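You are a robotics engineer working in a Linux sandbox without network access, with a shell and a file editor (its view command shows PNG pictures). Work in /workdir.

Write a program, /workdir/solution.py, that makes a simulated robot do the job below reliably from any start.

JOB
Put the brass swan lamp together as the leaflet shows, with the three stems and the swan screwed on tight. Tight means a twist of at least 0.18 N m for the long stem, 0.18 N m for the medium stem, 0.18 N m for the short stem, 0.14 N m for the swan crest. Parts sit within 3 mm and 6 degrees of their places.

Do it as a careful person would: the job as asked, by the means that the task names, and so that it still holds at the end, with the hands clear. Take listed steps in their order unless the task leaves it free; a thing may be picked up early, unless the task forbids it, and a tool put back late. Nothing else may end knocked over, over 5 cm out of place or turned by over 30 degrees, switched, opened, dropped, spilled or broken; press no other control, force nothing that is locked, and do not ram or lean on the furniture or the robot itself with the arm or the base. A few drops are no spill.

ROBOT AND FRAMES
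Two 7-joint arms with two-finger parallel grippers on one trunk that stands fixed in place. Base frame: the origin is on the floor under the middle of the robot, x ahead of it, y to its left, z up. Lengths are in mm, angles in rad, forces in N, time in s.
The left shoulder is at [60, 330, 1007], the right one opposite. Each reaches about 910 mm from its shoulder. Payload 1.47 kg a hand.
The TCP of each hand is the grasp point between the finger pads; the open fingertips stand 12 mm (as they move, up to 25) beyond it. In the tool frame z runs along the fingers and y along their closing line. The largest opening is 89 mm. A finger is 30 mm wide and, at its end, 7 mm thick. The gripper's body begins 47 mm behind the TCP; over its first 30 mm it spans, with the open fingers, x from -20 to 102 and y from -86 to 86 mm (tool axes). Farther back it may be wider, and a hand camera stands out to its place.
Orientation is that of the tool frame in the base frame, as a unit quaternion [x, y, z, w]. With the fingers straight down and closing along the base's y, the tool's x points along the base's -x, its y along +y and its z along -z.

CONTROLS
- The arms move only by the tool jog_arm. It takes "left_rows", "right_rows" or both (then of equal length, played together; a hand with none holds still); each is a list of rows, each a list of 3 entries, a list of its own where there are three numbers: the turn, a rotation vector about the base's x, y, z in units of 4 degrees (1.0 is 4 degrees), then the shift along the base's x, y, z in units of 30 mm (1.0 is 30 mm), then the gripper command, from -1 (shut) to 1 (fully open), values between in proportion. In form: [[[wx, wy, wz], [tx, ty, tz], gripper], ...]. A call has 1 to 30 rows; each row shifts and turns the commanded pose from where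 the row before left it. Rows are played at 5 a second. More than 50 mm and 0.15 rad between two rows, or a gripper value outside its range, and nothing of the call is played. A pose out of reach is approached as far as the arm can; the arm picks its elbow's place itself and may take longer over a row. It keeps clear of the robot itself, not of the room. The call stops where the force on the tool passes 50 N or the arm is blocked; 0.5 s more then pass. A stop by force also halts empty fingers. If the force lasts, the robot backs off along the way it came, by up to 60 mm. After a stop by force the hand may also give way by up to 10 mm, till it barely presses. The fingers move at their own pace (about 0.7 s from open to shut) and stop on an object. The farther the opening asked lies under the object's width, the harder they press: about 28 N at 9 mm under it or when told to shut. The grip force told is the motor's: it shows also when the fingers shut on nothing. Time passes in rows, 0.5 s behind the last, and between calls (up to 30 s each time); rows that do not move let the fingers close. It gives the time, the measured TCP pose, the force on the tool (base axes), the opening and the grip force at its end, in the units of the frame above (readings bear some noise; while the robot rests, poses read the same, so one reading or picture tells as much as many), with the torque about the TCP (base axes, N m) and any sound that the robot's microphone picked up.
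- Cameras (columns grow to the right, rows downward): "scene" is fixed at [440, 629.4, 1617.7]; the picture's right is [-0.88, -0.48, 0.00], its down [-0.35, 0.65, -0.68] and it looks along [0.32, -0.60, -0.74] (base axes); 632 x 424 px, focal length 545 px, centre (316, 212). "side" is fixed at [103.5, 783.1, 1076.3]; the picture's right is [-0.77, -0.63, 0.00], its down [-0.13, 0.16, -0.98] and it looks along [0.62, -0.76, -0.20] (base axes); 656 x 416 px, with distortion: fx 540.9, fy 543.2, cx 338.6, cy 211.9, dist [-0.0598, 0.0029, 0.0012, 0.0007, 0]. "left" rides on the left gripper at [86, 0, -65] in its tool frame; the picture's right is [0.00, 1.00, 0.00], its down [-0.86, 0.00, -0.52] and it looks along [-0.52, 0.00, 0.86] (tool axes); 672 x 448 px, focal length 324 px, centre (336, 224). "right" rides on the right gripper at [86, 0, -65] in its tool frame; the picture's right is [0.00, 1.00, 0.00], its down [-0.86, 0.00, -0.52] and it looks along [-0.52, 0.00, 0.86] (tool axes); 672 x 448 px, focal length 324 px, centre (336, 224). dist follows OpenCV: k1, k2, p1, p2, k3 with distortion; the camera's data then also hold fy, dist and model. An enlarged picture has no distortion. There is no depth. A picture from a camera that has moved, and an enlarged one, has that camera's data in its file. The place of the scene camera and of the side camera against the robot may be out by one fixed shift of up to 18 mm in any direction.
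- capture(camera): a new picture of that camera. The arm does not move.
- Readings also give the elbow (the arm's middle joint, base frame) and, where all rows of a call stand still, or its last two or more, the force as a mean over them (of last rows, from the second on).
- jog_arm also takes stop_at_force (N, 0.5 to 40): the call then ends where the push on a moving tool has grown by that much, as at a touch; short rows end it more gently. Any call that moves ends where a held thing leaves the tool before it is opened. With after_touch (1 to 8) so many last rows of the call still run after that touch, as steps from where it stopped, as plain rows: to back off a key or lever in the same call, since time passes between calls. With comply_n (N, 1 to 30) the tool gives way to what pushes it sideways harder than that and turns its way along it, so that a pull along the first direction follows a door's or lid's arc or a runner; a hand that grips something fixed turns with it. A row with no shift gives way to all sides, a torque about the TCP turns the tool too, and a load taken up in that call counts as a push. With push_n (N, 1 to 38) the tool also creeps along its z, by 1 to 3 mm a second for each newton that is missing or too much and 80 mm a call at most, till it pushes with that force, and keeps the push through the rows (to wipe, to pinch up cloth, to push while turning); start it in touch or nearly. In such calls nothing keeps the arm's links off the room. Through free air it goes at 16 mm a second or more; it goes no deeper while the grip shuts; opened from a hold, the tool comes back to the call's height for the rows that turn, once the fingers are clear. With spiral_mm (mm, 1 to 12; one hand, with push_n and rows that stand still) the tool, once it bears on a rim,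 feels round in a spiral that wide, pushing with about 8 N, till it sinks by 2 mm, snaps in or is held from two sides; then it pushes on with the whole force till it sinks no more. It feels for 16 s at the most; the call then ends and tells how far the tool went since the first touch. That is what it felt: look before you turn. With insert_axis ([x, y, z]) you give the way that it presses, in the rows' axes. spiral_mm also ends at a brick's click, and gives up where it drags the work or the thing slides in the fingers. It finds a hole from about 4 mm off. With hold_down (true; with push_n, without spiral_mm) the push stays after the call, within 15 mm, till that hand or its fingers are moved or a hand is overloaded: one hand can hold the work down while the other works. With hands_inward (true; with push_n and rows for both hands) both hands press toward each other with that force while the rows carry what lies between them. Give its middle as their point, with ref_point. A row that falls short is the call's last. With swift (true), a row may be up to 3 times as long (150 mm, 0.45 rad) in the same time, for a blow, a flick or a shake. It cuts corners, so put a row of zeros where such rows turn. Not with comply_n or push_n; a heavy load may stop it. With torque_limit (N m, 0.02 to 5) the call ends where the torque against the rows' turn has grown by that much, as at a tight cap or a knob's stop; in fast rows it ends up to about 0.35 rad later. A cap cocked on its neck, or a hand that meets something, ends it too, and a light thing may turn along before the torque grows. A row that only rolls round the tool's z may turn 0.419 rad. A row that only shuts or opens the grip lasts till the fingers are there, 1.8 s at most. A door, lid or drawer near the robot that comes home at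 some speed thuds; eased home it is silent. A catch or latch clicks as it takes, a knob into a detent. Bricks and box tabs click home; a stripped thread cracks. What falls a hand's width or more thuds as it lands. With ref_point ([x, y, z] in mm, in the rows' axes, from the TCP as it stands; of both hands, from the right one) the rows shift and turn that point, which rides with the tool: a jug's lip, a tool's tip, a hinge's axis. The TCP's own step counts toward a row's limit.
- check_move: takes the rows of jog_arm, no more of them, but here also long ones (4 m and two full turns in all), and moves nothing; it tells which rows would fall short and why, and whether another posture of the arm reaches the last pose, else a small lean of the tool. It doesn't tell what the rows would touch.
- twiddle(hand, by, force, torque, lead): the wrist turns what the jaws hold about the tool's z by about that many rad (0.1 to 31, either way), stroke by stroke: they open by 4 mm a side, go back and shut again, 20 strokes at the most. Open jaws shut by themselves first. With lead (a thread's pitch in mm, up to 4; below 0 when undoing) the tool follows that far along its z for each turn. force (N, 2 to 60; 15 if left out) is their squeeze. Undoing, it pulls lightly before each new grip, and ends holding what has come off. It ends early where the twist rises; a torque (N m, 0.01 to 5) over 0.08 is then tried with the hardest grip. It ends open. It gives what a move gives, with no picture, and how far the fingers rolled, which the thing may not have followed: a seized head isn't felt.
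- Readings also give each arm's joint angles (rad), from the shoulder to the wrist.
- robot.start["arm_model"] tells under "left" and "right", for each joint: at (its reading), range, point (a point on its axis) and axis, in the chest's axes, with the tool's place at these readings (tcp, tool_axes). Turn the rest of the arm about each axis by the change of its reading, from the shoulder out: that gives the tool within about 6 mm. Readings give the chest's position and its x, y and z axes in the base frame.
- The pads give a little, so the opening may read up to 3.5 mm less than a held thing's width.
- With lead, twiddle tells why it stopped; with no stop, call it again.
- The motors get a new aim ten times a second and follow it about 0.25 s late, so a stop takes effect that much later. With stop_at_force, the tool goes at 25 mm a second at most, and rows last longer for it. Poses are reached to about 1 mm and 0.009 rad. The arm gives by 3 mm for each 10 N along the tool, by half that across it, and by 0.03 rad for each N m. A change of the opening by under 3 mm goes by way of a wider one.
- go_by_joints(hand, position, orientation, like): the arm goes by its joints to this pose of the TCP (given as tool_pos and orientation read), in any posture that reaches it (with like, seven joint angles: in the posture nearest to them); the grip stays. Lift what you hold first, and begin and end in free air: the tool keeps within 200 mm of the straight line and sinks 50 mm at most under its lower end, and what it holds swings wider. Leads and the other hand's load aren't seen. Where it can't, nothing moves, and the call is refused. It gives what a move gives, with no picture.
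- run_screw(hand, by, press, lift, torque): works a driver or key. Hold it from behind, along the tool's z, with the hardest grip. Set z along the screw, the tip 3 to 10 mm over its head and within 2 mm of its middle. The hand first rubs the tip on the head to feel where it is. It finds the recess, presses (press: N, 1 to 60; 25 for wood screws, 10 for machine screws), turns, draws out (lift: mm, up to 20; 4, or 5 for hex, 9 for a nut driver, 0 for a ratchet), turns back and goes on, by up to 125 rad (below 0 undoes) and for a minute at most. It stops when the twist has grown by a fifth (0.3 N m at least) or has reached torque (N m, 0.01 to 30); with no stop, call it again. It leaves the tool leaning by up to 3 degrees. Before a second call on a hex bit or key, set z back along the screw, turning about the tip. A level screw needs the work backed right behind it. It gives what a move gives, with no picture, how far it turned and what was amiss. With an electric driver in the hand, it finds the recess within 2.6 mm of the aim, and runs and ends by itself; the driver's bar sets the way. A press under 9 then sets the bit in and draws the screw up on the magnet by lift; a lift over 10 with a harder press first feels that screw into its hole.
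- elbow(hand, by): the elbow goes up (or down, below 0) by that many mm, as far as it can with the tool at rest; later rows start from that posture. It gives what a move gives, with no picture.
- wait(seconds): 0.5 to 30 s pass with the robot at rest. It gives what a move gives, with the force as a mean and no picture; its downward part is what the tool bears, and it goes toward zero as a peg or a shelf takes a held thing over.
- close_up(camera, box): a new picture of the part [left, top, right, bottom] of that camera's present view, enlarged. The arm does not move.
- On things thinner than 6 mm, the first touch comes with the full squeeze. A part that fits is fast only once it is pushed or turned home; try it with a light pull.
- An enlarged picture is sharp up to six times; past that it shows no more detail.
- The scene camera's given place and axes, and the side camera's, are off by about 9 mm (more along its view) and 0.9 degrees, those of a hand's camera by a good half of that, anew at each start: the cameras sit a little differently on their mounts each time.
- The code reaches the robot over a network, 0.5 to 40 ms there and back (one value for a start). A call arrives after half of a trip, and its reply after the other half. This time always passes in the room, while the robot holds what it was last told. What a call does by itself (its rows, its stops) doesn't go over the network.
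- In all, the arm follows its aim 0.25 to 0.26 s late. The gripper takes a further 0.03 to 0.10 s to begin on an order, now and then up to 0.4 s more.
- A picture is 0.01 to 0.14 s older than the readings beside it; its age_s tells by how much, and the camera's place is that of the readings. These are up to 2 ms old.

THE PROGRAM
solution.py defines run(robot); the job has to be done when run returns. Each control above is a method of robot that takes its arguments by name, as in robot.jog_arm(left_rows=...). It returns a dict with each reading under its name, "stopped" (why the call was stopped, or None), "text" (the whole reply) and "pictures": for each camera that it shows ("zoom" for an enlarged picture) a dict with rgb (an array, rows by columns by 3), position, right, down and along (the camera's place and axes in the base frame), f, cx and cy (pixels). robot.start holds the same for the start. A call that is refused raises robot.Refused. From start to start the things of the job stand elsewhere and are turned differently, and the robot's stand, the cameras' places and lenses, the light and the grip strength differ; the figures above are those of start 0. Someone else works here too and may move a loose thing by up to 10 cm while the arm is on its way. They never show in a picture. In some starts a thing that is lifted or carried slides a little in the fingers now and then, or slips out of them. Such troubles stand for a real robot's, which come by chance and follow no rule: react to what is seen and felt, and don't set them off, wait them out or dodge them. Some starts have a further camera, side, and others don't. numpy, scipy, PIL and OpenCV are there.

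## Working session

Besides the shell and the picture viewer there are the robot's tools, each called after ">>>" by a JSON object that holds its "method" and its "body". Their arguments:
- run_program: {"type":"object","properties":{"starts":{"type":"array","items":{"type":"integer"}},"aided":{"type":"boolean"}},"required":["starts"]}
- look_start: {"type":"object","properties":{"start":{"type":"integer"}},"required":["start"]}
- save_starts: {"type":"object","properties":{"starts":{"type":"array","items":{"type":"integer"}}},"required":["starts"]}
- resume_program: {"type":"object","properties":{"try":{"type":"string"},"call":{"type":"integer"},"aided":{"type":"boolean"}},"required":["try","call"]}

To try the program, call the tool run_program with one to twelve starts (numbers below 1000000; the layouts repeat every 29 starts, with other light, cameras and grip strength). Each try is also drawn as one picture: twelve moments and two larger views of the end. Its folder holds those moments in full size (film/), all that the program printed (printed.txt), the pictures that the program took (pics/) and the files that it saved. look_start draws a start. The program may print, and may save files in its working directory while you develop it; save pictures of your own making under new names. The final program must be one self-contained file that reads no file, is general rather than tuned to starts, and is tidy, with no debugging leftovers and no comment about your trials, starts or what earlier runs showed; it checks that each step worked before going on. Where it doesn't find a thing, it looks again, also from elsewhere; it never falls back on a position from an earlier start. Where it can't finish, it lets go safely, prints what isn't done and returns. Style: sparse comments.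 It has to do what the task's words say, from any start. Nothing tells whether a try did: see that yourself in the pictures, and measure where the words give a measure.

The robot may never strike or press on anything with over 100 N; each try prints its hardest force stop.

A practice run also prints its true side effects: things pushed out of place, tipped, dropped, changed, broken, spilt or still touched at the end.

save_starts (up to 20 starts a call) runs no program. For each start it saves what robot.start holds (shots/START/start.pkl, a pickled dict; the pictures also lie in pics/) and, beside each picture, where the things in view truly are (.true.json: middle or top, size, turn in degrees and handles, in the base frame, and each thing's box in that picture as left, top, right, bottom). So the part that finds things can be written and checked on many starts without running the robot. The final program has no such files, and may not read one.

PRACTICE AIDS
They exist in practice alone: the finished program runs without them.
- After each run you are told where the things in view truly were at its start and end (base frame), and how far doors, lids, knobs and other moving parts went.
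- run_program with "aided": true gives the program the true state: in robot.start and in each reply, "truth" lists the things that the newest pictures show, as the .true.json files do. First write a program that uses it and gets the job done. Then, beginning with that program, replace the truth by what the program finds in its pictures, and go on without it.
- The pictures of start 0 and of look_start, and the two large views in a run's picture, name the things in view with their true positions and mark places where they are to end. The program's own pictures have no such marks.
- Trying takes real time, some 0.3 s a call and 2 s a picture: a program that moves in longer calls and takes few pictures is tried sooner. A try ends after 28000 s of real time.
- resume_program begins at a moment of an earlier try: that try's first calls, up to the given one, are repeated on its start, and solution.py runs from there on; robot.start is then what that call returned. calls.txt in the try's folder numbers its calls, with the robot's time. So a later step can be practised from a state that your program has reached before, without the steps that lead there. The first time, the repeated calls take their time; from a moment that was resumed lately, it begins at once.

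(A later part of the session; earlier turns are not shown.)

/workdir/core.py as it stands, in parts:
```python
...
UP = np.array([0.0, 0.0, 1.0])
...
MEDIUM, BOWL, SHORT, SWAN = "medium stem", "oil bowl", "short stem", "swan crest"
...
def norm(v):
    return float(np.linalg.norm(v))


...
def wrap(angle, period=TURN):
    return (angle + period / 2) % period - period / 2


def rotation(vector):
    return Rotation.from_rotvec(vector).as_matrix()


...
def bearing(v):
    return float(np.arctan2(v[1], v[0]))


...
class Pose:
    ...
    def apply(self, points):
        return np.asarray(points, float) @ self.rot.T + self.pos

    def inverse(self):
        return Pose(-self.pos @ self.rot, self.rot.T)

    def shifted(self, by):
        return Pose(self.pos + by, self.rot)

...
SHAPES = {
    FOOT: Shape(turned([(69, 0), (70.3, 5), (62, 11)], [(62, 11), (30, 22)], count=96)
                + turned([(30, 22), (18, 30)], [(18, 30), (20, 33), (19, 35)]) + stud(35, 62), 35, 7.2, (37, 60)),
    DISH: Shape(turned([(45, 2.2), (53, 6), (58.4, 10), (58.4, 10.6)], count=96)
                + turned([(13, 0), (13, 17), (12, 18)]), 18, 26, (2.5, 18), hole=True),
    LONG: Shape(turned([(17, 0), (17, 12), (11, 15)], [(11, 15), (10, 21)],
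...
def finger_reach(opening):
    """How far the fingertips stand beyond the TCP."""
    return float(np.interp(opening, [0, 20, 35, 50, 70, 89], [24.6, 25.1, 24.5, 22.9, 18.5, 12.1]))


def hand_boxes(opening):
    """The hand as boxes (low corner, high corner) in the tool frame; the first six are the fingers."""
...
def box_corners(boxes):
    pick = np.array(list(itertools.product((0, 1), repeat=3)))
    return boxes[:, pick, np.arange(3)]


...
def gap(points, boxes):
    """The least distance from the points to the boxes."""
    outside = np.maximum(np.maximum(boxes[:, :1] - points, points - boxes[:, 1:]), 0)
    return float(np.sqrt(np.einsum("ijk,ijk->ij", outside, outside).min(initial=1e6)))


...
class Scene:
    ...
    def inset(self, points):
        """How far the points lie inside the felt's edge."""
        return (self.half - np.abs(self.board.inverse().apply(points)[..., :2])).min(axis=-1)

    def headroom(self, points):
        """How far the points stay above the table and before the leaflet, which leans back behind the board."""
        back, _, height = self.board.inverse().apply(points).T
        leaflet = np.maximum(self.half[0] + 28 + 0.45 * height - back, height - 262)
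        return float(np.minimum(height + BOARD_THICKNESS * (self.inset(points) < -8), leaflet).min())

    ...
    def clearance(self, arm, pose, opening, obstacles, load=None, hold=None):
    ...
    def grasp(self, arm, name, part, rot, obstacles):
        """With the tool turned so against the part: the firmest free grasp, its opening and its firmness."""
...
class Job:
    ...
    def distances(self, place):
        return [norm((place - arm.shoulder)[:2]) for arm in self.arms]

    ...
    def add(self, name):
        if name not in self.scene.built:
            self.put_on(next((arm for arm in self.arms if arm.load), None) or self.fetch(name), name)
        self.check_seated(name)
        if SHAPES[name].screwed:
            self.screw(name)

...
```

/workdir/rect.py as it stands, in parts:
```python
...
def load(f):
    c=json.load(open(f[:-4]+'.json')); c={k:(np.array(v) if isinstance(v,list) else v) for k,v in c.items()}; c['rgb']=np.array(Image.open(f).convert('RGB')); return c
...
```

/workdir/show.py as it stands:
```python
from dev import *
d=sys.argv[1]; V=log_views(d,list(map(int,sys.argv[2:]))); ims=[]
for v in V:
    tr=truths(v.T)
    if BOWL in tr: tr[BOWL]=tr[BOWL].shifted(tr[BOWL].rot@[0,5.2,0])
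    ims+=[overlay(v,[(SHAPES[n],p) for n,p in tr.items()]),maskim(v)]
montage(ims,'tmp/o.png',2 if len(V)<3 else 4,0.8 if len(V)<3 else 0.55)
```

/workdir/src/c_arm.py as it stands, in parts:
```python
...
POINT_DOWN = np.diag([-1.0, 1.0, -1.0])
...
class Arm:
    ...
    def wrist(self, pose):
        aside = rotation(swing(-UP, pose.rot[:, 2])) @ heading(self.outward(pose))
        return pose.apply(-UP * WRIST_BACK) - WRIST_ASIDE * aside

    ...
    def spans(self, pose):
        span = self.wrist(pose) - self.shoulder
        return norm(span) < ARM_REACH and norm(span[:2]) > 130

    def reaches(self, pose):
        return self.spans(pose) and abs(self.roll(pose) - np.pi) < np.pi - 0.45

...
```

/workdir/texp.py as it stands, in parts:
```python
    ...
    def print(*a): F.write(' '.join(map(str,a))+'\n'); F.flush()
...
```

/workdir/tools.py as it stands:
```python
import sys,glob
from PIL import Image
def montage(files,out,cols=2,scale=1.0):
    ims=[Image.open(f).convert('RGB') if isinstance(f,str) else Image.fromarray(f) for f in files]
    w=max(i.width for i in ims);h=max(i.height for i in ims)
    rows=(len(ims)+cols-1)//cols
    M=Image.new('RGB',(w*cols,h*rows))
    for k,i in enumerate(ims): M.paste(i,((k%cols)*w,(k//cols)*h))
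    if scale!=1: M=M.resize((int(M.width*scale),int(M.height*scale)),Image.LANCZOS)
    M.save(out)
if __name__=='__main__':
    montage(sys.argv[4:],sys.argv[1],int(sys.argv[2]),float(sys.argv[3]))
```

```bash
cd /workdir && cat src/b_vision.py; cat t_log.py build.sh tmp/rp.py nt.sh tr.sh
```

```text
# ---------------------------------------------------------------- vision

GLOW = 0.3  # pixels by which bright brass looks wider than it is


def camera_pose(picture):
    axes = np.array([picture["right"], picture["down"], picture["along"]], float).T
    return Pose(picture["position"], Rotation.from_matrix(axes).as_matrix())


def sample(image, pixels, outside=0.0):
    grid = np.clip(pixels, -9999, 9999).astype(np.float32).reshape(-1, pixels.shape[-2], 2)
    values = cv2.remap(image, grid, None, cv2.INTER_LINEAR, borderValue=outside)
    return values.reshape(pixels.shape[:-1] + image.shape[2:])


def paint(canvas, pixels):
    hull = cv2.convexHull(np.round(np.clip(pixels, -2e4, 2e4) * 16).astype(np.int32))
    cv2.fillConvexPoly(canvas, hull, 1, shift=4)


class Camera:
    def __init__(self, pose, lens):
        self.pose, self.f = pose, lens["f"]
        self.centre = np.array([lens["cx"], lens["cy"]]) - 0.5
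        self.size = np.array(lens["rgb"].shape[1::-1])

    def depth(self, points):
        return np.maximum((points - self.pose.pos) @ self.pose.rot[:, 2], 5.0)

    def project(self, points):
        local = (points - self.pose.pos) @ self.pose.rot
        return self.centre + self.f * local[..., :2] / np.maximum(local[..., 2:], 5.0)

    def ray(self, pixel):
        return unit(self.pose.rot @ np.r_[(pixel - self.centre) / self.f, 1])

    def frames(self, point, margin=0.0):
        """Whether the point is in the picture by a margin in mm."""
        pixel, margin = self.project(point), margin * self.f / self.depth(point)
        return bool(self.depth(point) > 20 and (pixel > margin).all() and (pixel < self.size - margin).all())


class View(Camera):
    """A picture with its colours sorted and the robot's own solids blanked out."""

    def __init__(self, picture, hand, mount, solids):
        self.given, self.hand, self.solids = camera_pose(picture), hand, solids
        super().__init__(self.given, picture)
        self.rgb = cv2.GaussianBlur(np.float32(picture["rgb"]), (0, 0), 0.6)
        red, green, blue = np.moveaxis(np.log(self.rgb + 4), 2, 0)
        warm, yellow = red - green, green - blue
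        lit = np.clip((self.rgb[..., 1] - 12) / 12, 0, 1)
        glint = np.clip((self.rgb[..., 0] / max(self.rgb[..., 0].max(), 240) - 0.84) / 0.13, 0, 1)
        score = np.minimum(yellow - 1.1 * warm - 0.2, yellow - 0.42 + 0.7 * np.clip(warm + 0.1, 0, 0.2))
        self.brass = np.clip(0.5 + (score + 0.5 * glint) / 0.2, 0, 1) * lit
        self.felt = np.float32((warm < -0.04) & (yellow < 0.42))
        self.wood = np.float32((warm > 0.2) & (score < -0.05))
        self.remount(mount)

    def remount(self, mount):
        self.pose = self.given @ mount
        self.open = 1 - self.cover(self.solids, 2 + self.f / 150)

    def without(self, solids):
        view = copy.copy(self)
        view.open = self.open * (1 - self.cover(solids, 2))
        return view

    def cover(self, solids, grow):
        canvas = np.zeros(self.rgb.shape[:2], np.uint8)
        for solid in solids:
            paint(canvas, self.project(solid))
        return np.float32(cv2.dilate(canvas, np.ones((2 * int(grow) + 1,) * 2, np.uint8)))


def outline(view, pieces, count=220):
    """Points on the silhouette of convex pieces, with outward normals in the picture."""
    flat = [view.project(piece) for piece in pieces]
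    every = np.vstack(flat)
    low, extent = every.min(0), np.ptp(every, axis=0).max()
    scale = 380 / extent
    canvas = np.zeros((400, 400), np.uint8)
    points, normals = [], []
    for piece, pixels in zip(pieces, flat):
        paint(canvas, (pixels - low) * scale + 10)
        hull = cv2.convexHull(np.float32(pixels), returnPoints=False)[:, 0]
        after = np.append(hull[1:], hull[0])
        edges = pixels[after] - pixels[hull]
        lengths = np.hypot(edges[:, 0], edges[:, 1]) + 1e-9
        ends = np.cumsum(lengths)
        marks = np.arange(0.0, ends[-1], 3.2 * extent / count)
        k = np.searchsorted(ends, marks)
        back = ((ends[k] - marks) / lengths[k])[:, None]
        points.append(piece[hull[k]] * back + piece[after[k]] * (1 - back))
        normals.append(edges[k, ::-1] * [1, -1] / lengths[k, None])
    points, normals = np.vstack(points), np.vstack(normals)
    probe = np.clip(np.round((view.project(points) - low) * scale + 10 + 2.2 * normals), 0, 399).astype(int)
    outer = canvas[probe[:, 1], probe[:, 0]] == 0
    return points[outer], normals[outer]


def hole_outline(view, rim):
    pixels = view.project(rim)
    along = np.roll(pixels, -1, 0) - np.roll(pixels, 1, 0)
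    normals = along[:, ::-1] * [1, -1] / (np.hypot(along[:, 0], along[:, 1])[:, None] + 1e-9)
    return rim, normals * np.sign(np.sum(normals * (pixels - pixels.mean(0))))


def find_edges(view, points, normals, reach, hole=False):
    """For the points in sight: themselves, their normals in space, the way (mm) to an edge, its strength."""
    pixels = view.project(points)
    seen = sample(view.open, pixels) > 0.99
    points, normals, pixels = points[seen], normals[seen], pixels[seen]
    if len(points) == 0:
        return points, points, np.zeros(0), np.zeros(0)
    per_mm = view.f / view.depth(points)
    step = np.maximum(reach * per_mm / 12, 0.4)
    ticks = np.arange(-16, 17)
    tracks = pixels[:, None] + normals[:, None] * (step[:, None] * ticks)[..., None]
    colours = sample(view.rgb, tracks)
    level = -np.log(colours[..., 1] + 12) if hole else sample(view.brass, tracks)
    sums = np.cumsum(level, axis=1)
    drop = (2 * sums[:, 4:-4] - level[:, 4:-4] - sums[:, :-8] + level[:, :-8] - sums[:, 8:]) / 4
    clear = sample(view.open, tracks) > 0.99
    drop *= clear[:, :-8] & clear[:, 8:]
    rows = np.arange(len(points))[:, None]
    best = np.argmax(drop * (1 - 0.5 * (ticks[4:-4] / 12) ** 2), axis=1)[:, None]
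    near = best + 4 + np.arange(-3, 4)
    slope = np.sum((colours[rows, near + 1] - colours[rows, near - 1]) ** 2, axis=2) ** 1.5 + 1e-6
    way = (np.sum(slope * ticks[near], axis=1) / slope.sum(1) * step + (GLOW if hole else -GLOW)) / per_mm
    tangent = -np.sum(normals * (pixels - view.centre), axis=1) / view.f
    return points, np.c_[normals, tangent] @ view.pose.rot.T, way, np.clip(drop[rows, best][:, 0] * 3 - 0.6, 0, 1)


class Edges:
    """How far a shape's outline lies from the edges in one view."""

    def __init__(self, view, shape, pose, reach):
        self.view, self.reach = view, reach
        self.grain = float(view.depth(pose.apply(shape.middle))) / view.f
        found = [find_edges(view, *outline(view, shape.solids(pose)), reach)]
        if shape.hole is not None and reach < 2.5 and self.grain < 0.5:
            found.append(find_edges(view, *hole_outline(view, pose.apply(shape.hole)), reach, hole=True))
        self.points, self.normals, self.way, self.strength = (np.concatenate(column) for column in zip(*found))

    def slopes(self, pivot):
        return np.c_[self.normals, np.cross(self.points - pivot, self.normals)]


def solve(edges, slopes, prior, drift):
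    """Robust least squares. Returns the change and which edges then agree."""
    slopes, reach = np.vstack(slopes), edges[0].reach
    way, strength = np.concatenate([e.way for e in edges]), np.concatenate([e.strength for e in edges])
    grains = np.concatenate([np.full(len(e.way), e.grain) for e in edges])
    change = np.zeros(len(drift))
    for softness in (0.8, 0.4, 0.2, 0.15):
        spread = np.maximum(softness * reach, 0.5 * grains)
        weighted = slopes.T * (strength / (1 + ((way - slopes @ change) / spread) ** 2) / (0.5 + grains + reach / 4) ** 2)
        change = np.linalg.solve(weighted @ slopes + prior, weighted @ way - prior @ drift)
    return change, (np.abs(way - slopes @ change) < 0.4 + 0.6 * grains) & (strength > 0.3)


def nudge(pose, shape, change):
    rot = rotation(change[3:]) @ pose.rot
    return Pose(pose.apply(shape.middle) + change[:3] - rot @ shape.middle, rot)


def fit(views, shape, guess, reaches=(5, 3, 2, 1.2, 0.8), slack=(20, 20, 20, 0.3, 0.3, 0.5), axes=np.eye(3)):
    """Fits a shape's outline to the views. Returns its pose and the share of the outline found.

    slack is how far the pose may differ from the guess, along and about the axes.
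    """
    pose, support = guess, 0.0
    stiffness = np.kron(np.eye(2), axes.T) / np.array(slack)[:, None]
    views = [view for view in views if view.frames(guess.apply(shape.middle), -shape.radius)]
    for reach in reaches:
        pivot = pose.apply(shape.middle)
        edges = [Edges(view, shape, pose, reach) for view in views]
        if sum(len(e.way) for e in edges) < 25:
            return guess, 0.0
        drift = np.r_[pivot - guess.apply(shape.middle), rotvec(pose.rot @ guess.rot.T)]
        change, agree = solve(edges, [e.slopes(pivot) for e in edges], stiffness.T @ stiffness, drift)
        pose, support = nudge(pose, shape, change), float(agree.mean())
    return pose, support


def calibrate(views, mounts, poses, reaches):
    """Adjusts the cameras' mounts together with parts that stand upright on one level."""
    names = list(poses)
    size = 15 + 3 * len(names)  # the mounts, the level, the parts' places and yaws, each camera's glow
    prior = np.diag(1 / np.array([5, 5, 5, 0.01, 0.01, 0.01] * 2 + [20] + [20, 20, 0.3] * len(names) + [0.2] * 2) ** 2)
    for reach in reaches:
        edges, slopes = [], []
        for (k, name), view in itertools.product(enumerate(names), views):
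            pivot = poses[name].apply(SHAPES[name].middle)
            if view.frames(pivot):
                edges.append(Edges(view, SHAPES[name], poses[name], reach))
                rows = np.zeros((len(edges[-1].way), size))
                rows[:, [13 + 3 * k, 14 + 3 * k, 12, 15 + 3 * k]] = edges[-1].slopes(pivot)[:, [0, 1, 2, 5]]
                first = 6 * HANDS.index(view.hand)
                rows[:, first:first + 6] = -edges[-1].slopes(view.pose.pos) @ np.kron(np.eye(2), view.pose.rot)
                rows[:, HANDS.index(view.hand) - 2] = edges[-1].grain
                slopes.append(rows)
        drift = np.zeros(size)
        drift[:12] = np.ravel([(mounts[hand].pos, rotvec(mounts[hand].rot)) for hand in HANDS])
        change, agree = solve(edges, slopes, prior, drift)
        for hand, step in zip(HANDS, change[:12].reshape(2, 6)):
            mounts[hand] = mounts[hand] @ Pose(step[:3], rotation(step[3:]))
        for name, (x, y, yaw) in zip(names, change[13:-2].reshape(-1, 3)):
            poses[name] = nudge(poses[name], SHAPES[name], np.array([x, y, change[12], 0, 0, yaw]))
        for view in views:
            view.remount(mounts[view.hand])
    return float(agree.mean())


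class Blob:
    """A patch of brass in a view."""

    def __init__(self, view, contour):
        self.view, self.contour = view, contour[:, 0]
        moments = cv2.moments(contour)
        self.area = moments["m00"]
        self.centre = np.array([moments["m10"], moments["m01"]]) / self.area
        self.ray = view.ray(self.centre)

    def size(self, point):
        """The diameter of a disc that would look as large at this point."""
        slant = self.ray @ self.view.pose.rot[:, 2]
        return 2 * np.sqrt(self.area * slant / np.pi) * self.view.depth(point) / self.view.f

    def miss(self, point):
        return norm(np.cross(point - self.view.pose.pos, self.ray))

    def compare(self, pieces):
        """The overlap with a silhouette laid middle on middle, and the shift in pixels that this takes."""
        scale = 30 / np.sqrt(self.area)
        model, patch = np.zeros((2, 128, 128), np.uint8)
        for piece in pieces:
            paint(model, (self.view.project(piece) - self.centre) * scale + 64)
        moments = cv2.moments(model)
        middle = np.array([moments["m10"], moments["m01"]]) / max(moments["m00"], 1)
        cv2.fillPoly(patch, [np.int32(((self.contour - self.centre) * scale + middle) * 16)], 1, shift=4)
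        return np.count_nonzero(model & patch) / np.count_nonzero(model | patch), (64 - middle) / scale


def find_blobs(view):
    """Patches of brass on felt or wood."""
    mask = cv2.morphologyEx(np.uint8(view.brass * view.open > 0.5), cv2.MORPH_CLOSE, np.ones((3, 3), np.uint8))
    mask = cv2.morphologyEx(mask, cv2.MORPH_OPEN, cv2.getStructuringElement(cv2.MORPH_CROSS, (3, 3)))
    blobs = []
    for contour in cv2.findContours(mask, cv2.RETR_EXTERNAL, cv2.CHAIN_APPROX_NONE)[0]:
        if cv2.contourArea(contour) > 120:
            blob = Blob(view, contour)
            spokes = blob.contour - blob.centre
            fringe = blob.contour + 5 * spokes / (np.linalg.norm(spokes, axis=1, keepdims=True) + 1e-6)
            if sample(view.open, fringe).mean() > 0.65 and sample(view.felt + view.wood, fringe).mean() > 0.25:
                blobs.append(blob)
    return blobs


def crossing(blobs, rays):
    across = [np.eye(3) - np.outer(ray, ray) for ray in rays]
    return np.linalg.solve(sum(across) + 1e-9 * np.eye(3), sum(a @ b.view.pose.pos for a, b in zip(across, blobs)))


def group_blobs(blobs, tolerance):
    """Groups of blobs from different views whose rays meet near the table."""
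    groups = []
    for a, b in itertools.combinations(blobs, 2):
        if a.view is b.view or a.ray @ b.ray > 0.98:
            continue
        point = crossing([a, b], [a.ray, b.ray])
        if a.miss(point) < tolerance and 650 < point[2] < 900 and 0.7 < a.size(point) / b.size(point) < 1.4:
            near = [c for c in blobs if c.miss(point) < tolerance and 0.65 < c.size(point) / a.size(point) < 1.5]
            groups.append((sum(1.5 - c.miss(point) / tolerance for c in near), near))
    taken, chosen = set(), []
    for _, near in sorted(groups, key=lambda group: -group[0]):
        fresh = [blob for blob in near if blob not in taken]
        if len(fresh) > 1 and 2 * len(fresh) > len(near):
            taken.update(fresh)
            chosen.append(sorted(fresh, key=lambda blob: -blob.area)[:5])
    return chosen


def resting_ways(name):
    period, count = {SWAN: (TURN, 16), BOWL: (TURN / 5, 6), COLLAR: (TURN / 12, 3)}.get(name, (TURN, 1))
    ways = [rotation(UP * period * k / count) for k in range(count)]
    if SHAPES[name].screwed:
        droop, rolls = (0.2, (-np.pi / 2, np.pi / 2)) if name == SWAN else (0.03, (0.0,))
        ways += [rotation(UP * TURN * k / 20) @ rotation([0, np.pi / 2 + droop, 0]) @ rotation(UP * roll)
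                 for k in range(20) for roll in rolls]
    return ways


def guesses(blobs, names):
    """(likeness, name, pose) for each part and way of resting that might explain the blobs, best first."""
    point = crossing(blobs, [blob.ray for blob in blobs])
    size = np.median([blob.size(point) for blob in blobs])
    found = []
    for name in names:
        shape = SHAPES[name]
        if 0.9 * shape.radius < size < max(2.5 * shape.radius, 0.9 * shape.height):
            for rot in resting_ways(name):
                pose = Pose(point - rot @ shape.middle, rot)
                pieces = shape.solids(pose)
                overlaps, shifts = zip(*(blob.compare(pieces) for blob in blobs))
                best = np.argsort(overlaps)[::-1][:max(2, len(blobs) - 1)]
                rays = [blobs[k].view.ray(blobs[k].view.project(point) + shifts[k]) for k in best]
                middle = crossing([blobs[k] for k in best], rays)
                found.append((float(np.mean([overlaps[k] for k in best])), name, pose.shifted(middle - point)))
    return sorted(found, key=lambda guess: -guess[0])


def detect(views, names, rough=False):
    """The poses of those of the named parts that the views show. rough is for uncalibrated cameras."""
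    blobs = [blob for view in views for blob in find_blobs(view)]
    scored = []
    for spot, group in enumerate(group_blobs(blobs, 18 if rough else 11)):
        for likeness, name, pose in guesses(group, names)[:5]:
            support = 1.0
            if not rough and likeness > 0.55:
                pose, support = fit(views, SHAPES[name], pose, (9, 6, 4, 2.5, 1.5))
            if likeness > (0.75 if rough else 0.55) and support > 0.5:
                scored.append((likeness + support, spot, name, pose))
    found, used = {}, set()
    for _, spot, name, pose in sorted(scored, key=lambda entry: -entry[0]):
        if name not in found and spot not in used and all(norm(pose.pos - p.pos) > 20 for p in found.values()):
            found[name] = pose
            used.add(spot)
    return found


# ---- development wrapper
import pickle, traceback, time
np.set_printoptions(precision=2, suppress=True, linewidth=250, legacy='1.25')
_T = {}; _N = [0]; _LOG = []
def _fmt(x):
    if isinstance(x, Pose): return f"<{x.pos} tilt {np.degrees(x.tilt):.1f} yaw {np.degrees(bearing(x.rot[:,0])):.0f}>"
    if isinstance(x, (float, np.floating)): return f"{x:.2f}"
    if isinstance(x, (list, tuple)): return "(" + ", ".join(map(_fmt, x)) + ")"
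    return str(x)
def note(*a):
    s = f"[{_N[0]}] " + " ".join(map(_fmt, a))
    if len(a) > 2 and isinstance(a[1], str) and a[1] in _T and isinstance(a[2], Pose):
        t = _T[a[1]]; c = a[2].apply([0.7 * (a[1] == SWAN), -5.2 * (a[1] == BOWL), SHAPES[a[1]].height / 2])
        s += f" ERR {c - t['centre']} tilt {t['tilt']} yaw {t['yaw']}"
    open("notes.txt", "a").write(s + "\n")
def _wrap(job):
    inner = job.link.call
    def call(c, **k):
        r = inner(c, **k); _N[0] += 1
        for t in r.get("truth", []): _T[t["name"].replace("five-spout ", "")] = t
        _LOG.append((c, k, {**r, "pictures": {n: {**p, "rgb": cv2.imencode(".png", p["rgb"])[1]} for n, p in r["pictures"].items()}}))
        if c != "check_move" and any(w in r["text"] for w in ("sound", "thud", "crack", "heard")): note("SOUND", [l for l in r["text"].split("\n") if any(w in l for w in ("sound", "thud", "crack", "heard"))])
        return r
    job.link.call = call
def run(robot):
    job = Job(robot); _wrap(job); t = time.process_time()
    try: job.run()
    except BaseException: print(traceback.format_exc()[-600:]); note(traceback.format_exc())
    note("end", job.link.state["time"], "cpu", time.process_time() - t)
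    pickle.dump((dict(robot.start), _LOG), open("log.pkl", "wb"))
#!/bin/bash
# usage: build.sh [extra files...]
cd /workdir; cat src/[a-e]_*.py "$@" > solution.py; cat src/[a-e]_*.py > core.py; python3 -m py_compile solution.py
from dev import *
import core
d,stop=sys.argv[1],int(sys.argv[2])
R=Replay(d,stop); job=Job(R)
try: job.run()
except (StopIteration,RuntimeError) as e: print('stopped',R.i,repr(e))
job.link.robot=None
pickle.dump(job,open(f'tmp/job_{d}_{stop}.pkl','wb'))
#!/bin/bash
# nt.sh RUN from to [regex]
awk -F'[][]' -v a=$2 -v b=$3 '$2>=a && $2<=b' runs/$1/notes.txt | grep -E "${4:-.}" | grep -v "\] twist" | sed -E 's/ +/ /g; s/\[ /[/g; s/ \]/]/g; s/(\.[0-9])0\b/\1/g' | cut -c1-220
#!/bin/bash
# tr.sh RUN [before] : notes before each trouble
grep -v -E "\] twist" runs/$1/notes.txt | grep -B${2:-3} -E "TROUBLE|SOUND|Traceback|untwist " | cut -c1-${3:-210} | head -${4:-60}
```

```bash
cd /workdir && cat dev.py; ls runs | tail -12; ./tr.sh 022_start18 4 230 30
```

```text
import pickle,sys,time
sys.path.insert(0,'/workdir')
from core import *
from tools import montage
np.set_printoptions(precision=2,suppress=True,linewidth=200)
def tpose(t):
    n=t['name'].replace('five-spout ','')
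    R=rotation(UP*np.radians(t['yaw']))
    p=np.array(t['centre'],float); p[2]=t['foot_top_z'][0]
    return n,Pose(p,R)
def truths(T): return {n:p for n,p in map(tpose,T.values()) if n in SHAPES}
def mkview(l,mounts=None):
    return View(l['pic'],l['h'],mounts[l['h']] if mounts else Pose(np.zeros(3)),Pose(l['pos'],l['rot']).apply(box_corners(hand_boxes(l['opening'])[:6])))
def overlay(view,items,S=1,edges=None,gamma=0.7):
    im=(255*(np.clip(view.rgb,0,255)/255)**gamma).astype(np.uint8)
    im[view.open<1]=im[view.open<1]//2+np.uint8([0,0,60])
    im=cv2.resize(im,None,fx=S,fy=S,interpolation=cv2.INTER_CUBIC)
    for sh,p in items:
        if not view.frames(p.apply(sh.middle),-sh.radius): continue
        pts,_=outline(view,[p.apply(q) for q in sh.pieces])
        if sh.hole is not None: pts=np.vstack([pts,p.apply(sh.hole)[::2]])
        for u in view.project(pts): cv2.circle(im,tuple(np.clip(((u+.5)*S-.5)*16,-1e6,1e6).astype(int).tolist()),16,(255,0,0),-1,cv2.LINE_AA,4)
    return im
def loadlog(d):
    st,L=pickle.load(open(f'runs/{d}/log.pkl','rb'))
    for c,k,r in L:
        for p in r['pictures'].values(): p['rgb']=cv2.imdecode(p['rgb'],1)
    return st,L
class Replay:
    """serves the logged replies in order"""
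    Refused=type('Refused',(Exception,),{})
    def __init__(s,d,stop=None):
        s.start,s.L=loadlog(d); s.i=0; s.stop=stop or len(s.L)
    def __getattr__(s,c):
        def f(**k):
            if s.i>=s.stop: raise StopIteration
            if c=='check_move' and s.L[s.i][0]!=c: return dict(text='',pictures={})
            while s.L[s.i][0]=='check_move' and c!='check_move': s.i+=1
            cc,kk,r=s.L[s.i]; s.i+=1
            assert cc==c or {c,cc}=={'capture','close_up'},(s.i,c,cc)
            return r
        return f
def survey_views(d):
    st,L=loadlog(d); V=[]; last=st
    for c,k,r in L:
        if 'left_tool_pos' in r: last=r
        if r['pictures']:
            h=k['camera']; P=Pose(last[h+'_tool_pos'],Rotation.from_quat(last[h+'_orientation']).as_matrix())
            V.append(mkview(dict(pic=list(r['pictures'].values())[0],h=h,pos=P.pos,rot=P.rot,opening=last[h+'_opening'])))
        if len(V)==20: return V

import re
def run_mounts(d):
    l=[x for x in open(f'runs/{d}/notes.txt') if 'calibrate False' in x][-1]
    a=[np.array(x.split(),float) for x in re.findall(r'\[([-\d. ]+ [-\d. ]+)\]',l)]
    return {h:Pose(a[2*i],rotation(np.radians(a[2*i+1]))) for i,h in enumerate(HANDS)}
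def log_views(d,calls):
    """views (and truth then) of the last pictures at or before the given calls"""
    st,L=pickle.load(open(f'runs/{d}/log.pkl','rb')); M=run_mounts(d); last=st; T={}; out={}; cur=None
    for i,(c,k,r) in enumerate(L):
        if 'left_tool_pos' in r: last=r
        for t in r.get('truth',[]): T[t['name']]=t
        if r['pictures']: cur=(k,r,last,dict(T))
        if i+1 in calls:
            k,r,la,TT=cur; h=k['camera']; p=dict(list(r['pictures'].values())[0]); p['rgb']=cv2.imdecode(p['rgb'],1)
            P=Pose(la[h+'_tool_pos'],Rotation.from_quat(la[h+'_orientation']).as_matrix())
            v=mkview(dict(pic=p,h=h,pos=P.pos,rot=P.rot,opening=la[h+'_opening']),M); v.tool=P; v.T=TT; out[i+1]=v
    return [out[c] for c in calls]
def noted(d,call,word):
    for l in open(f'runs/{d}/notes.txt'):
        if l.startswith(f'[{call}] {word}'):
            m=re.search(r'<\[([^\]]*)\] tilt \S+ yaw (\S+)>',l); return Pose(np.array(m[1].split(),float),rotation(UP*np.radians(float(m[2]))))
def maskim(v): return np.uint8(np.dstack([v.brass,v.brass*0.8+0.3*v.felt,0.4*v.wood+0.3*(1-v.open)]).clip(0,1)*255)
019_start8
019_start9
020_start22
021_start22
022_start11
022_start12
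022_start18
022_start21
022_start22
022_start23
022_start28
022_start7
[410] locate oil bowl <[ 682.86 -182.18  758.45] tilt 0.2 yaw 52> 0.90 2 ERR [ 9.94 -3.37  0.46] tilt 0 yaw -92.0
[410] located oil bowl <[ 682.88 -182.15  758.79] tilt 0.0 yaw 52> ERR [ 9.99 -3.32  0.79] tilt 0 yaw -92.0
[411] grasp oil bowl right (-2.62, [ 0. -0.]) 3.43 [-0.   -0.   32.61] 39 place (-2.75, [-0. -0.]) 2.99
[416] confirm oil bowl <[ 684.46 -184.21  758.79] tilt 0.0 yaw 52> 0.01 [ 1.58 -2.07 -0.  ] ERR [ 10.57 -76.39   0.79] tilt 0 yaw -93.0
[416] TROUBLE the oil bowl is no longer where it was
--
[605] lamp lamp foot <[566.46 -22.87 758.79] tilt 0.0 yaw 0> 0.85 right 2 [-0.06  0.29 -0.  ] ERR [0.46 0.13 0.79] tilt 0 yaw -94.0
[605] seated short stem <[566.13 -22.64 975.08] tilt 0.1 yaw -132> 0.98 [-0.32  0.23 -0.71] ERR [0.15 0.35 0.58] tilt 0 yaw -1.0
[612] locate swan crest <[784.39   7.98 756.1 ] tilt 0.6 yaw -50> 0.95 1 ERR [ 2.99 -3.81 -2.14] tilt 0 yaw -50.0
[612] located swan crest <[783.39   9.91 758.82] tilt 0.0 yaw -50> ERR [ 1.84 -1.63  0.59] tilt 0 yaw -50.0
[612] TROUBLE no hand can take the swan crest
[616] locate swan crest <[784.41   8.04 756.19] tilt 0.6 yaw -50> 0.95 1 ERR [ 2.97 -3.74 -2.05] tilt 0 yaw -50.0
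[616] located swan crest <[783.42   9.9  758.82] tilt 0.0 yaw -50> ERR [ 1.87 -1.64  0.59] tilt 0 yaw -50.0
[616] TROUBLE no hand can take the swan crest
[620] locate swan crest <[784.45   7.76 756.3 ] tilt 0.6 yaw -50> 0.94 1 ERR [ 3.04 -4.02 -1.94] tilt 0 yaw -50.0
[620] located swan crest <[783.52   9.57 758.82] tilt 0.0 yaw -50> ERR [ 1.97 -1.96  0.59] tilt 0 yaw -50.0
[620] TROUBLE no hand can take the swan crest
[624] locate swan crest <[784.56   7.98 755.97] tilt 0.8 yaw -50> 0.93 1 ERR [ 3.18 -3.87 -2.28] tilt 0 yaw -50.0
[624] located swan crest <[783.53   9.98 758.82] tilt 0.0 yaw -50> ERR [ 1.98 -1.55  0.59] tilt 0 yaw -50.0
[624] TROUBLE no hand can take the swan crest
[628] locate swan crest <[784.56   7.96 755.96] tilt 0.9 yaw -50> 0.91 1 ERR [ 3.19 -3.93 -2.29] tilt 0 yaw -50.0
[628] located swan crest <[783.5    9.94 758.82] tilt 0.0 yaw -50> ERR [ 1.96 -1.59  0.59] tilt 0 yaw -50.0
[628] TROUBLE no hand can take the swan crest
[632] locate swan crest <[784.48   8.16 756.36] tilt 0.7 yaw -50> 0.94 1 ERR [ 3.09 -3.69 -1.88] tilt 0 yaw -50.0
[632] located swan crest <[783.56   9.89 758.82] tilt 0.0 yaw -50> ERR [ 2.01 -1.64  0.59] tilt 0 yaw -50.0
[632] TROUBLE no hand can take the swan crest
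```

```bash
cd /workdir && time ./py tmp/rp.py 022_start18 613 2>&1 | tail -3; cat > tmp/l.py <<'E'
from dev import *
L=pickle.load(open('tmp/layouts.pkl','rb'))
print(type(L), len(L)); k=list(L)[0] if isinstance(L,dict) else 0
print(L[k])
E
./py tmp/l.py | cut -c1-1500; ls runs/022_start18; ls tmp/*.py
```

```text
Trying again: the oil bowl is no longer where it was.
Trying again: no hand can take the swan crest.
stopped 613 StopIteration()
<class 'dict'> 29
{'lamp foot': {'name': 'lamp foot', 'centre': [559.0, -68.0, 789.0], 'size': [140.0, 136.0, 62.0], 'yaw': 38.0, 'tilt': 0, 'foot_top_z': [758.0, 820.0], 'box': [91, 172, 202, 265]}, 'drip dish': {'name': 'drip dish', 'centre': [750.0, 151.0, 767.0], 'size': [116.0, 110.0, 18.0], 'yaw': -90.0, 'tilt': 0, 'foot_top_z': [758.0, 776.0], 'box': [280, 300, 351, 350]}, 'lotus collar': {'name': 'lotus collar', 'centre': [615.0, 241.0, 764.0], 'size': [50.0, 48.0, 12.0], 'yaw': -90.0, 'tilt': 0, 'foot_top_z': [758.0, 770.0], 'box': [358, 242, 396, 275]}, 'five-spout oil bowl': {'name': 'five-spout oil bowl', 'centre': [744.0, -219.0, 769.0], 'size': [105.0, 100.0, 22.0], 'yaw': -90.0, 'tilt': 0, 'foot_top_z': [758.0, 780.0], 'box': [46, 303, 114, 347]}, 'long stem': {'name': 'long stem', 'centre': [628.0, 104.0, 806.0], 'size': [35.0, 34.0, 96.0], 'yaw': 76.0, 'tilt': 0, 'foot_top_z': [758.0, 854.0], 'box': [261, 253, 293, 314]}, 'medium stem': {'name': 'medium stem', 'centre': [707.0, 44.0, 801.0], 'size': [28.0, 28.0, 86.0], 'yaw': 103.0, 'tilt': 0, 'foot_top_z': [758.0, 844.0], 'box': [229, 295, 257, 349]}, 'short stem': {'name': 'short stem', 'centre': [783.0, -303.0, 779.0], 'size': [26.0, 26.0, 43.0], 'yaw': -90.0, 'tilt': 0, 'foot_top_z': [758.0, 801.0], 'box': [26, 328, 57, 357]}, 'swan crest': {'name': 'swan crest',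 'centre': [550.0, -293.0, 785.0], 'size': [51.0, 27.0, 54.0], 'yaw': 155.0, 'tilt': 0, 'foot_top_z': [758.0, 812.0]}, 'green felt board': {'name': 'green felt boa
calls.txt
film
film.png
log.pkl
notes.txt
pics
printed.txt
solution.py
tmp/aim.py
tmp/aim2.py
tmp/body.py
tmp/c1.py
tmp/c2.py
tmp/c3.py
tmp/cal.py
tmp/cov.py
tmp/d1.py
tmp/dims.py
tmp/e1.py
tmp/l.py
tmp/lay.py
tmp/m.py
tmp/pegs.py
tmp/pegs2.py
tmp/rp.py
tmp/sw.py
tmp/t.py
tmp/v1.py
tmp/v2.py
real	0m48.746s
user	0m47.616s
sys	0m0.608s
```

```bash
cd /workdir && cat > tmp/t.py <<'E'
from dev import *
job=pickle.load(open('tmp/job_022_start18_613.pkl','rb'))
sc=job.scene; part=sc.parts[SWAN]; name=SWAN
print([a.shoulder for a in job.arms], sc.board.pos, sc.half, job.distances(part.pos))
obstacles=sc.obstacles(name)
spins=np.add.outer([0, np.pi], [0, 0.2, -0.2,0.4,-0.4,0.8,-0.8,1.2,-1.2,1.57]).ravel()
tilts=np.array([0, 0.13, 0.26, 0.39, 0.52, 0.7])
for arm in job.arms:
  for spin in np.sort(spins):
    s=''
    for tilt in np.unique([tilts,-tilts]):
        rot = rotation(UP * spin) @ rotation([0, tilt, 0]) @ POINT_DOWN
        rough = part @ Pose(UP * SHAPES[name].band[0], rot)
        if not arm.spans(rough): s+='   span'; continue
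        if not arm.reaches(rough): s+='   roll'; continue
        g=sc.grasp(arm,name,part,rot,obstacles)
        if not g:
            g2=sc.grasp(arm,name,part,rot,sc.fixed)
            s+='   lamp' if g2 else '   none'; continue
        rising = min(sc.clearance(arm, g[0].shifted(UP * h), g[1], obstacles) for h in (20, 40, 70))
        s+=f' {g[2]:3.0f}/{rising:2.0f}'
    print(arm.name,f'{spin:5.2f}',s)
L=pickle.load(open('tmp/layouts.pkl','rb'))
for k,T in L.items():
    print(k,' '.join(f"{n.split()[-2 if 'stem' in n else -1][:4]}({t['centre'][0]:.0f},{t['centre'][1]:.0f}{'L' if t['tilt']>30 else ''})" for n,t in T.items() if n.replace('five-spout ','') in SHAPES), T['swan crest']['yaw'])
E
./py tmp/t.py
```

```text
[array([  60.1,  330.1, 1007.1]), array([  60.1, -329.9, 1007.1])] [623.1    9.33 758.83] [152.12 422.09] [790.994816571129, 799.1366364992774]
left -1.20    span   span   span   span   span   span   span   span   span   span   span
left -0.80    span   span   span   span   span   span   span   span   span   span   span
left -0.40    none   span   span   span   span   span   span   span   span   span   span
left -0.20    none   none   span   span   span   span   span   span   span   span   span
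left  0.00    none   none   span   span   span   span   span   span   span   span   span
left  0.20    roll   roll   roll   span   span   span   span   span   span   span   span
left  0.40    roll   roll   roll   span   span   span   span   span   span   span   span
left  0.80    roll   roll   roll   span   span   span   span   span   span   span   span
left  1.20    none   span   span   span   span   span   span   span   span   span   span
left  1.57    span   span   span   span   span   span   span   span   span   span   span
left  1.94    span   span   span   span   span   span   span   span   span   span   span
left  2.34    span   span   span   span   span   span   span   span   span   span   span
left  2.74    span   span   span   span   span   span   span   span   span   span   none
left  2.94    span   span   span   span   span   span   span   span   span   none   none
left  3.14    span   span   span   span   span   span   span   span   span   none   none
left  3.34    span   span   span   span   span   span   span   span   none   none   none
left  3.54    span   span   span   span   span   span   span   span   none   none   none
left  3.94    span   span   span   span   span   span   span   span   none   none   none
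left  4.34    span   span   span   span   span   span   span   span   span   span   none
left  4.71    span   span   span   span   span   span   span   span   span   span   span
right -1.20    span   span   span   span   span   span   span   span   span   none   none
right -0.80    span   span   span   span   span   span   span   span   span   span   span
right -0.40    span   span   span   span   span   span   span   span   span   span   span
right -0.20    span   span   span   span   span   span   span   span   span   span   span
right  0.00    span   span   span   span   span   span   span   span   span   span   span
right  0.20    span   span   span   span   span   span   span   span   span   span   span
right  0.40    span   span   span   span   span   span   span   span   span   span   span
right  0.80    none   none   span   span   span   span   span   span   span   span   span
right  1.20    roll   roll   span   span   span   span   span   span   span   span   span
right  1.57    roll   roll   span   span   span   span   span   span   span   span   span
right  1.94    none   none   span   span   span   span   span   span   span   span   span
right  2.34    span   span   span   span   span   span   span   span   span   span   span
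right  2.74    span   span   span   span   span   span   span   span   span   span   span
right  2.94    span   span   span   span   span   span   span   span   span   span   span
right  3.14    span   span   span   span   span   span   span   span   span   span   span
right  3.34    span   span   span   span   span   span   span   span   span   span   span
right  3.54    span   span   span   span   span   span   span   span   span   span   span
right  3.94    span   span   span   span   span   span   span   span   span   none   none
right  4.34    span   span   span   span   span   span   span   span   span   none   none
right  4.71    span   span   span   span   span   span   span   span   span   none   none
0 foot(559,-68) dish(750,151) coll(615,241) bowl(744,-219) long(628,104) medi(707,44) shor(783,-303) cres(550,-293) 155.0
1 foot(402,132) dish(598,273) coll(465,366) bowl(583,-97) long(532,-4) medi(467,2) shor(527,-318) cres(649,-226) -57.0
2 foot(450,-202) dish(636,-9) coll(502,82) bowl(627,-379) long(479,-75) medi(717,-459) shor(433,-365) cres(636,-274) 31.0
3 foot(664,-59) dish(644,110) coll(509,199) bowl(642,-260) long(583,205) medi(557,-365) shor(500,-92) cres(621,-460) 88.0
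4 foot(655,26) dish(631,199) coll(497,292) bowl(618,-171) long(671,291) medi(449,102) shor(423,-315) cres(410,-241) -97.0
5 foot(631,74) dish(703,250) coll(571,344) bowl(684,-120) long(514,268) medi(594,-111) shor(592,-50) cres(489,-90) -57.0
6 foot(648,-224) dish(659,-6) coll(525,87) bowl(646,-375) long(510,18) medi(444,-42) shor(492,-136) cres(492,-250) -130.0
7 foot(704,18) dish(680,184) coll(540,267) bowl(693,-186) long(492,94) medi(556,62) shor(566,-370) cres(617,-272) 9.0
8 foot(546,106) dish(747,251) coll(616,347) bowl(726,-118) long(824,68) medi(559,-83) shor(609,-31) cres(740,-250) 36.0
9 foot(701,-37) dish(681,130) coll(548,223) bowl(668,-240) long(558,-90) medi(511,-27) shor(558,-360) cres(500,-244) -149.0
10 foot(496,-112) dish(677,141) coll(539,226) bowl(686,-229) long(487,24) medi(608,-441) shor(752,-354) cres(519,-275) 23.0
11 foot(515,213) dish(673,310) coll(535,395) bowl(680,-60) long(505,456) medi(761,-30) shor(714,-264) cres(526,53) 25.0
12 foot(637,0) dish(639,143) coll(508,237) bowl(622,-227) long(451,-87) medi(721,-110) shor(515,-18) cres(445,-329) 97.0
13 foot(571,79) dish(586,259) coll(452,349) bowl(581,-111) long(535,-25) medi(371,-25) shor(497,-270) cres(363,-207) -105.0
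14 foot(491,113) dish(600,304) coll(464,392) bowl(599,-66) long(675,183) medi(658,56) shor(336,-87L) cres(329,-142L) 80.0
15 foot(596,-12) dish(758,117) coll(622,205) bowl(756,-253) long(712,235) medi(575,-276) shor(725,-437) cres(703,-154) -44.0
16 foot(445,113) dish(630,205) coll(496,298) bowl(617,-164) long(401,-81) medi(524,-250) shor(546,-383) cres(398,-224) 141.0
17 foot(511,-151) dish(691,15) coll(557,106) bowl(683,-355) long(491,74) medi(501,-449) shor(707,-162) cres(668,-573) 44.0
18 foot(599,-1) dish(693,188) coll(561,281) bowl(677,-182) long(464,-128) medi(765,-199) shor(709,-332) cres(782,11) -50.0
19 foot(652,85) dish(749,232) coll(619,329) bowl(724,-137) long(577,267) medi(561,-107) shor(736,-313) cres(513,-38) 49.0
20 foot(591,52) dish(603,232) coll(467,320) bowl(604,-138) long(436,108) medi(679,-268) shor(456,-174) cres(423,-273) -8.0
21 foot(540,98) dish(721,358) coll(586,447) bowl(718,-12) long(697,254) medi(803,222) shor(594,-49) cres(717,-165) 104.0
22 foot(684,-71) dish(730,98) coll(595,189) bowl(721,-272) long(824,124) medi(523,4) shor(594,-201) cres(559,-430) -42.0
23 foot(656,-41) dish(691,175) coll(558,268) bowl(676,-195) long(512,142) medi(780,-20) shor(493,-106) cres(716,-358) -54.0
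24 foot(625,64) dish(676,211) coll(540,299) bowl(676,-159) long(468,101) medi(618,-277) shor(493,7) cres(775,-28) -149.0
25 foot(615,-90) dish(644,124) coll(512,218) bowl(628,-245) long(472,-58) medi(470,-265) shor(527,-307) cres(694,-350) -60.0
26 foot(586,3) dish(730,219) coll(594,308) bowl(728,-151) long(533,326) medi(511,151) shor(647,-208) cres(670,-324) -64.0
27 foot(494,9) dish(660,266) coll(526,357) bowl(652,-104) long(602,385) medi(741,7) shor(635,123) cres(442,-230) -127.0
28 foot(645,49) dish(679,248) coll(543,336) bowl(679,-122) long(569,280) medi(582,198) shor(511,-8) cres(468,-154) 160.0
```

```bash
cd /workdir && cat > tmp/t.py <<'E'
from dev import *
job=pickle.load(open('tmp/job_022_start18_613.pkl','rb'))
sc=job.scene; part=sc.parts[SWAN]; name=SWAN
print(sc.inset(part.pos), np.degrees(bearing(sc.board.rot[:,0])))
obstacles=sc.obstacles(name)
shape, tip = SHAPES[name], finger_reach(SHAPES[name].width)
band = np.outer(np.linspace(*shape.band, 12), UP)
shut=hand_boxes(shape.width + 1)
arm=job.arms[0]
for spin,tilt in ((3.14,0.52),(3.34,0.39)):
    rot = rotation(UP * spin) @ rotation([0, tilt, 0]) @ POINT_DOWN
    print(spin,tilt)
    for aside, depth in itertools.product((0, -4, 4, -8, 8), (8, 6, 5, 4, 3, 2, 1,0)):
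        tool = Pose(band.mean(0) - rot @ [aside, 0, tip - depth], rot)
        x, _, z = tool.inverse().apply(band).T
        firm = np.clip(np.minimum(15 - np.abs(x), tip - z), 0, 13).mean() * np.ptp(shape.band)
        pose=part@tool
        c=sc.clearance(arm,pose,shape.width,obstacles)
        if c>-2: print(aside,depth,round(firm,1),arm.reaches(pose),round(norm(arm.wrist(pose)-arm.shoulder)),round(gap(tool.inverse().apply(shape.cloud), shut + [[-2, 0, -2], [2, 0, 2]]),1), round(c,1), round(sc.headroom(pose.apply(box_corners(shut).reshape(-1,3))),1))
E
./py tmp/t.py
```

```text
-8.090949872324472 -1.6723937988281339
3.14 0.52
0 0 17.0 True 605 0.7 -1.5 -1.4
3.34 0.39
0 2 32.1 True 622 0.6 -1.6 -1.5
0 1 24.7 True 621 0.6 -0.6 -0.6
0 0 18.2 True 621 0.6 0.3 0.3
-4 1 24.7 True 625 0.6 -1.5 -1.8
-4 0 18.2 True 624 0.6 -0.8 -1.0
4 0 18.2 True 617 0.6 -1.2 -1.2
```

View /workdir/runs/022_start18/film.png

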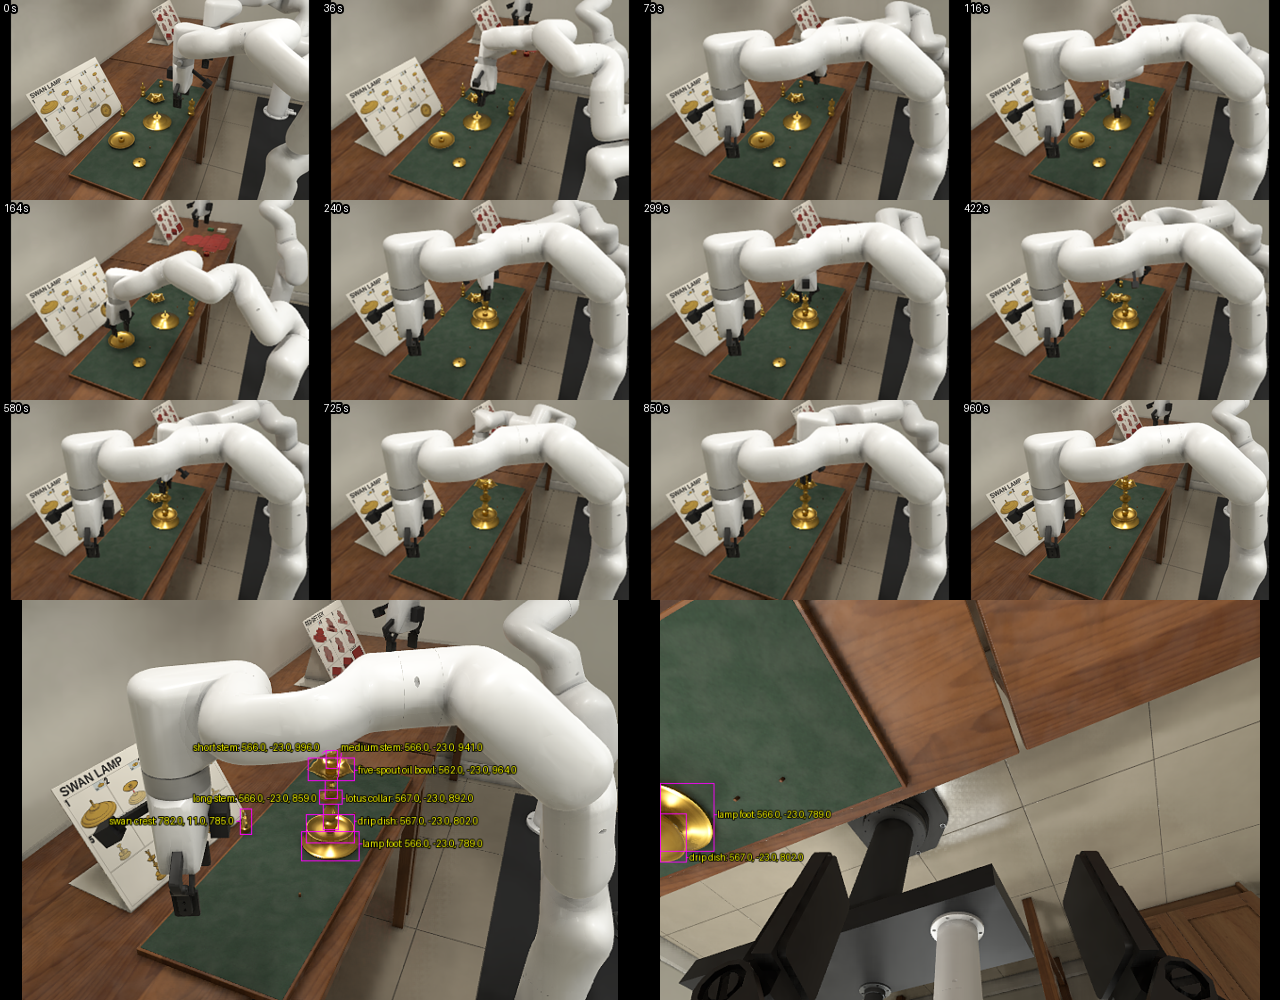

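```bash
cd /workdir && cat > tmp/t.py <<'E'
from dev import *
L=pickle.load(open('tmp/layouts.pkl','rb'))
print([ (n,t['centre'],t['size'],t['yaw'],t['tilt'],t['foot_top_z']) for n,t in L[18].items() if n.replace('five-spout ','') not in SHAPES])
for k,T in L.items():
    b=T['green felt board']; l=[t for n,t in T.items() if 'leaflet' in n]
    B=Pose(b['centre'],rotation(UP*wrap(np.radians(b['yaw']),np.pi/2)))
    far=max(((B.inverse().apply(t['centre'])[0],n) for n,t in T.items() if n in SHAPES))
    if l: print(k,b['size'],B.inverse().apply(l[0]['centre']),l[0]['size'],round(l[0]['yaw']-b['yaw']),round(far[0]),far[1])
E
./py tmp/t.py; ./py show.py 022_start18 612
```

```text
[('green felt board', [623.0, 10.0, 753.0], [860.0, 320.0, 27.0], -92.0, 0, [740.0, 767.0])]Traceback (most recent call last):
  File "/workdir/tmp/t.py", line 5, in <module>
    b=T['green felt board']; l=[t for n,t in T.items() if 'leaflet' in n]
      ~^^^^^^^^^^^^^^^^^^^^
KeyError: 'green felt board'
```

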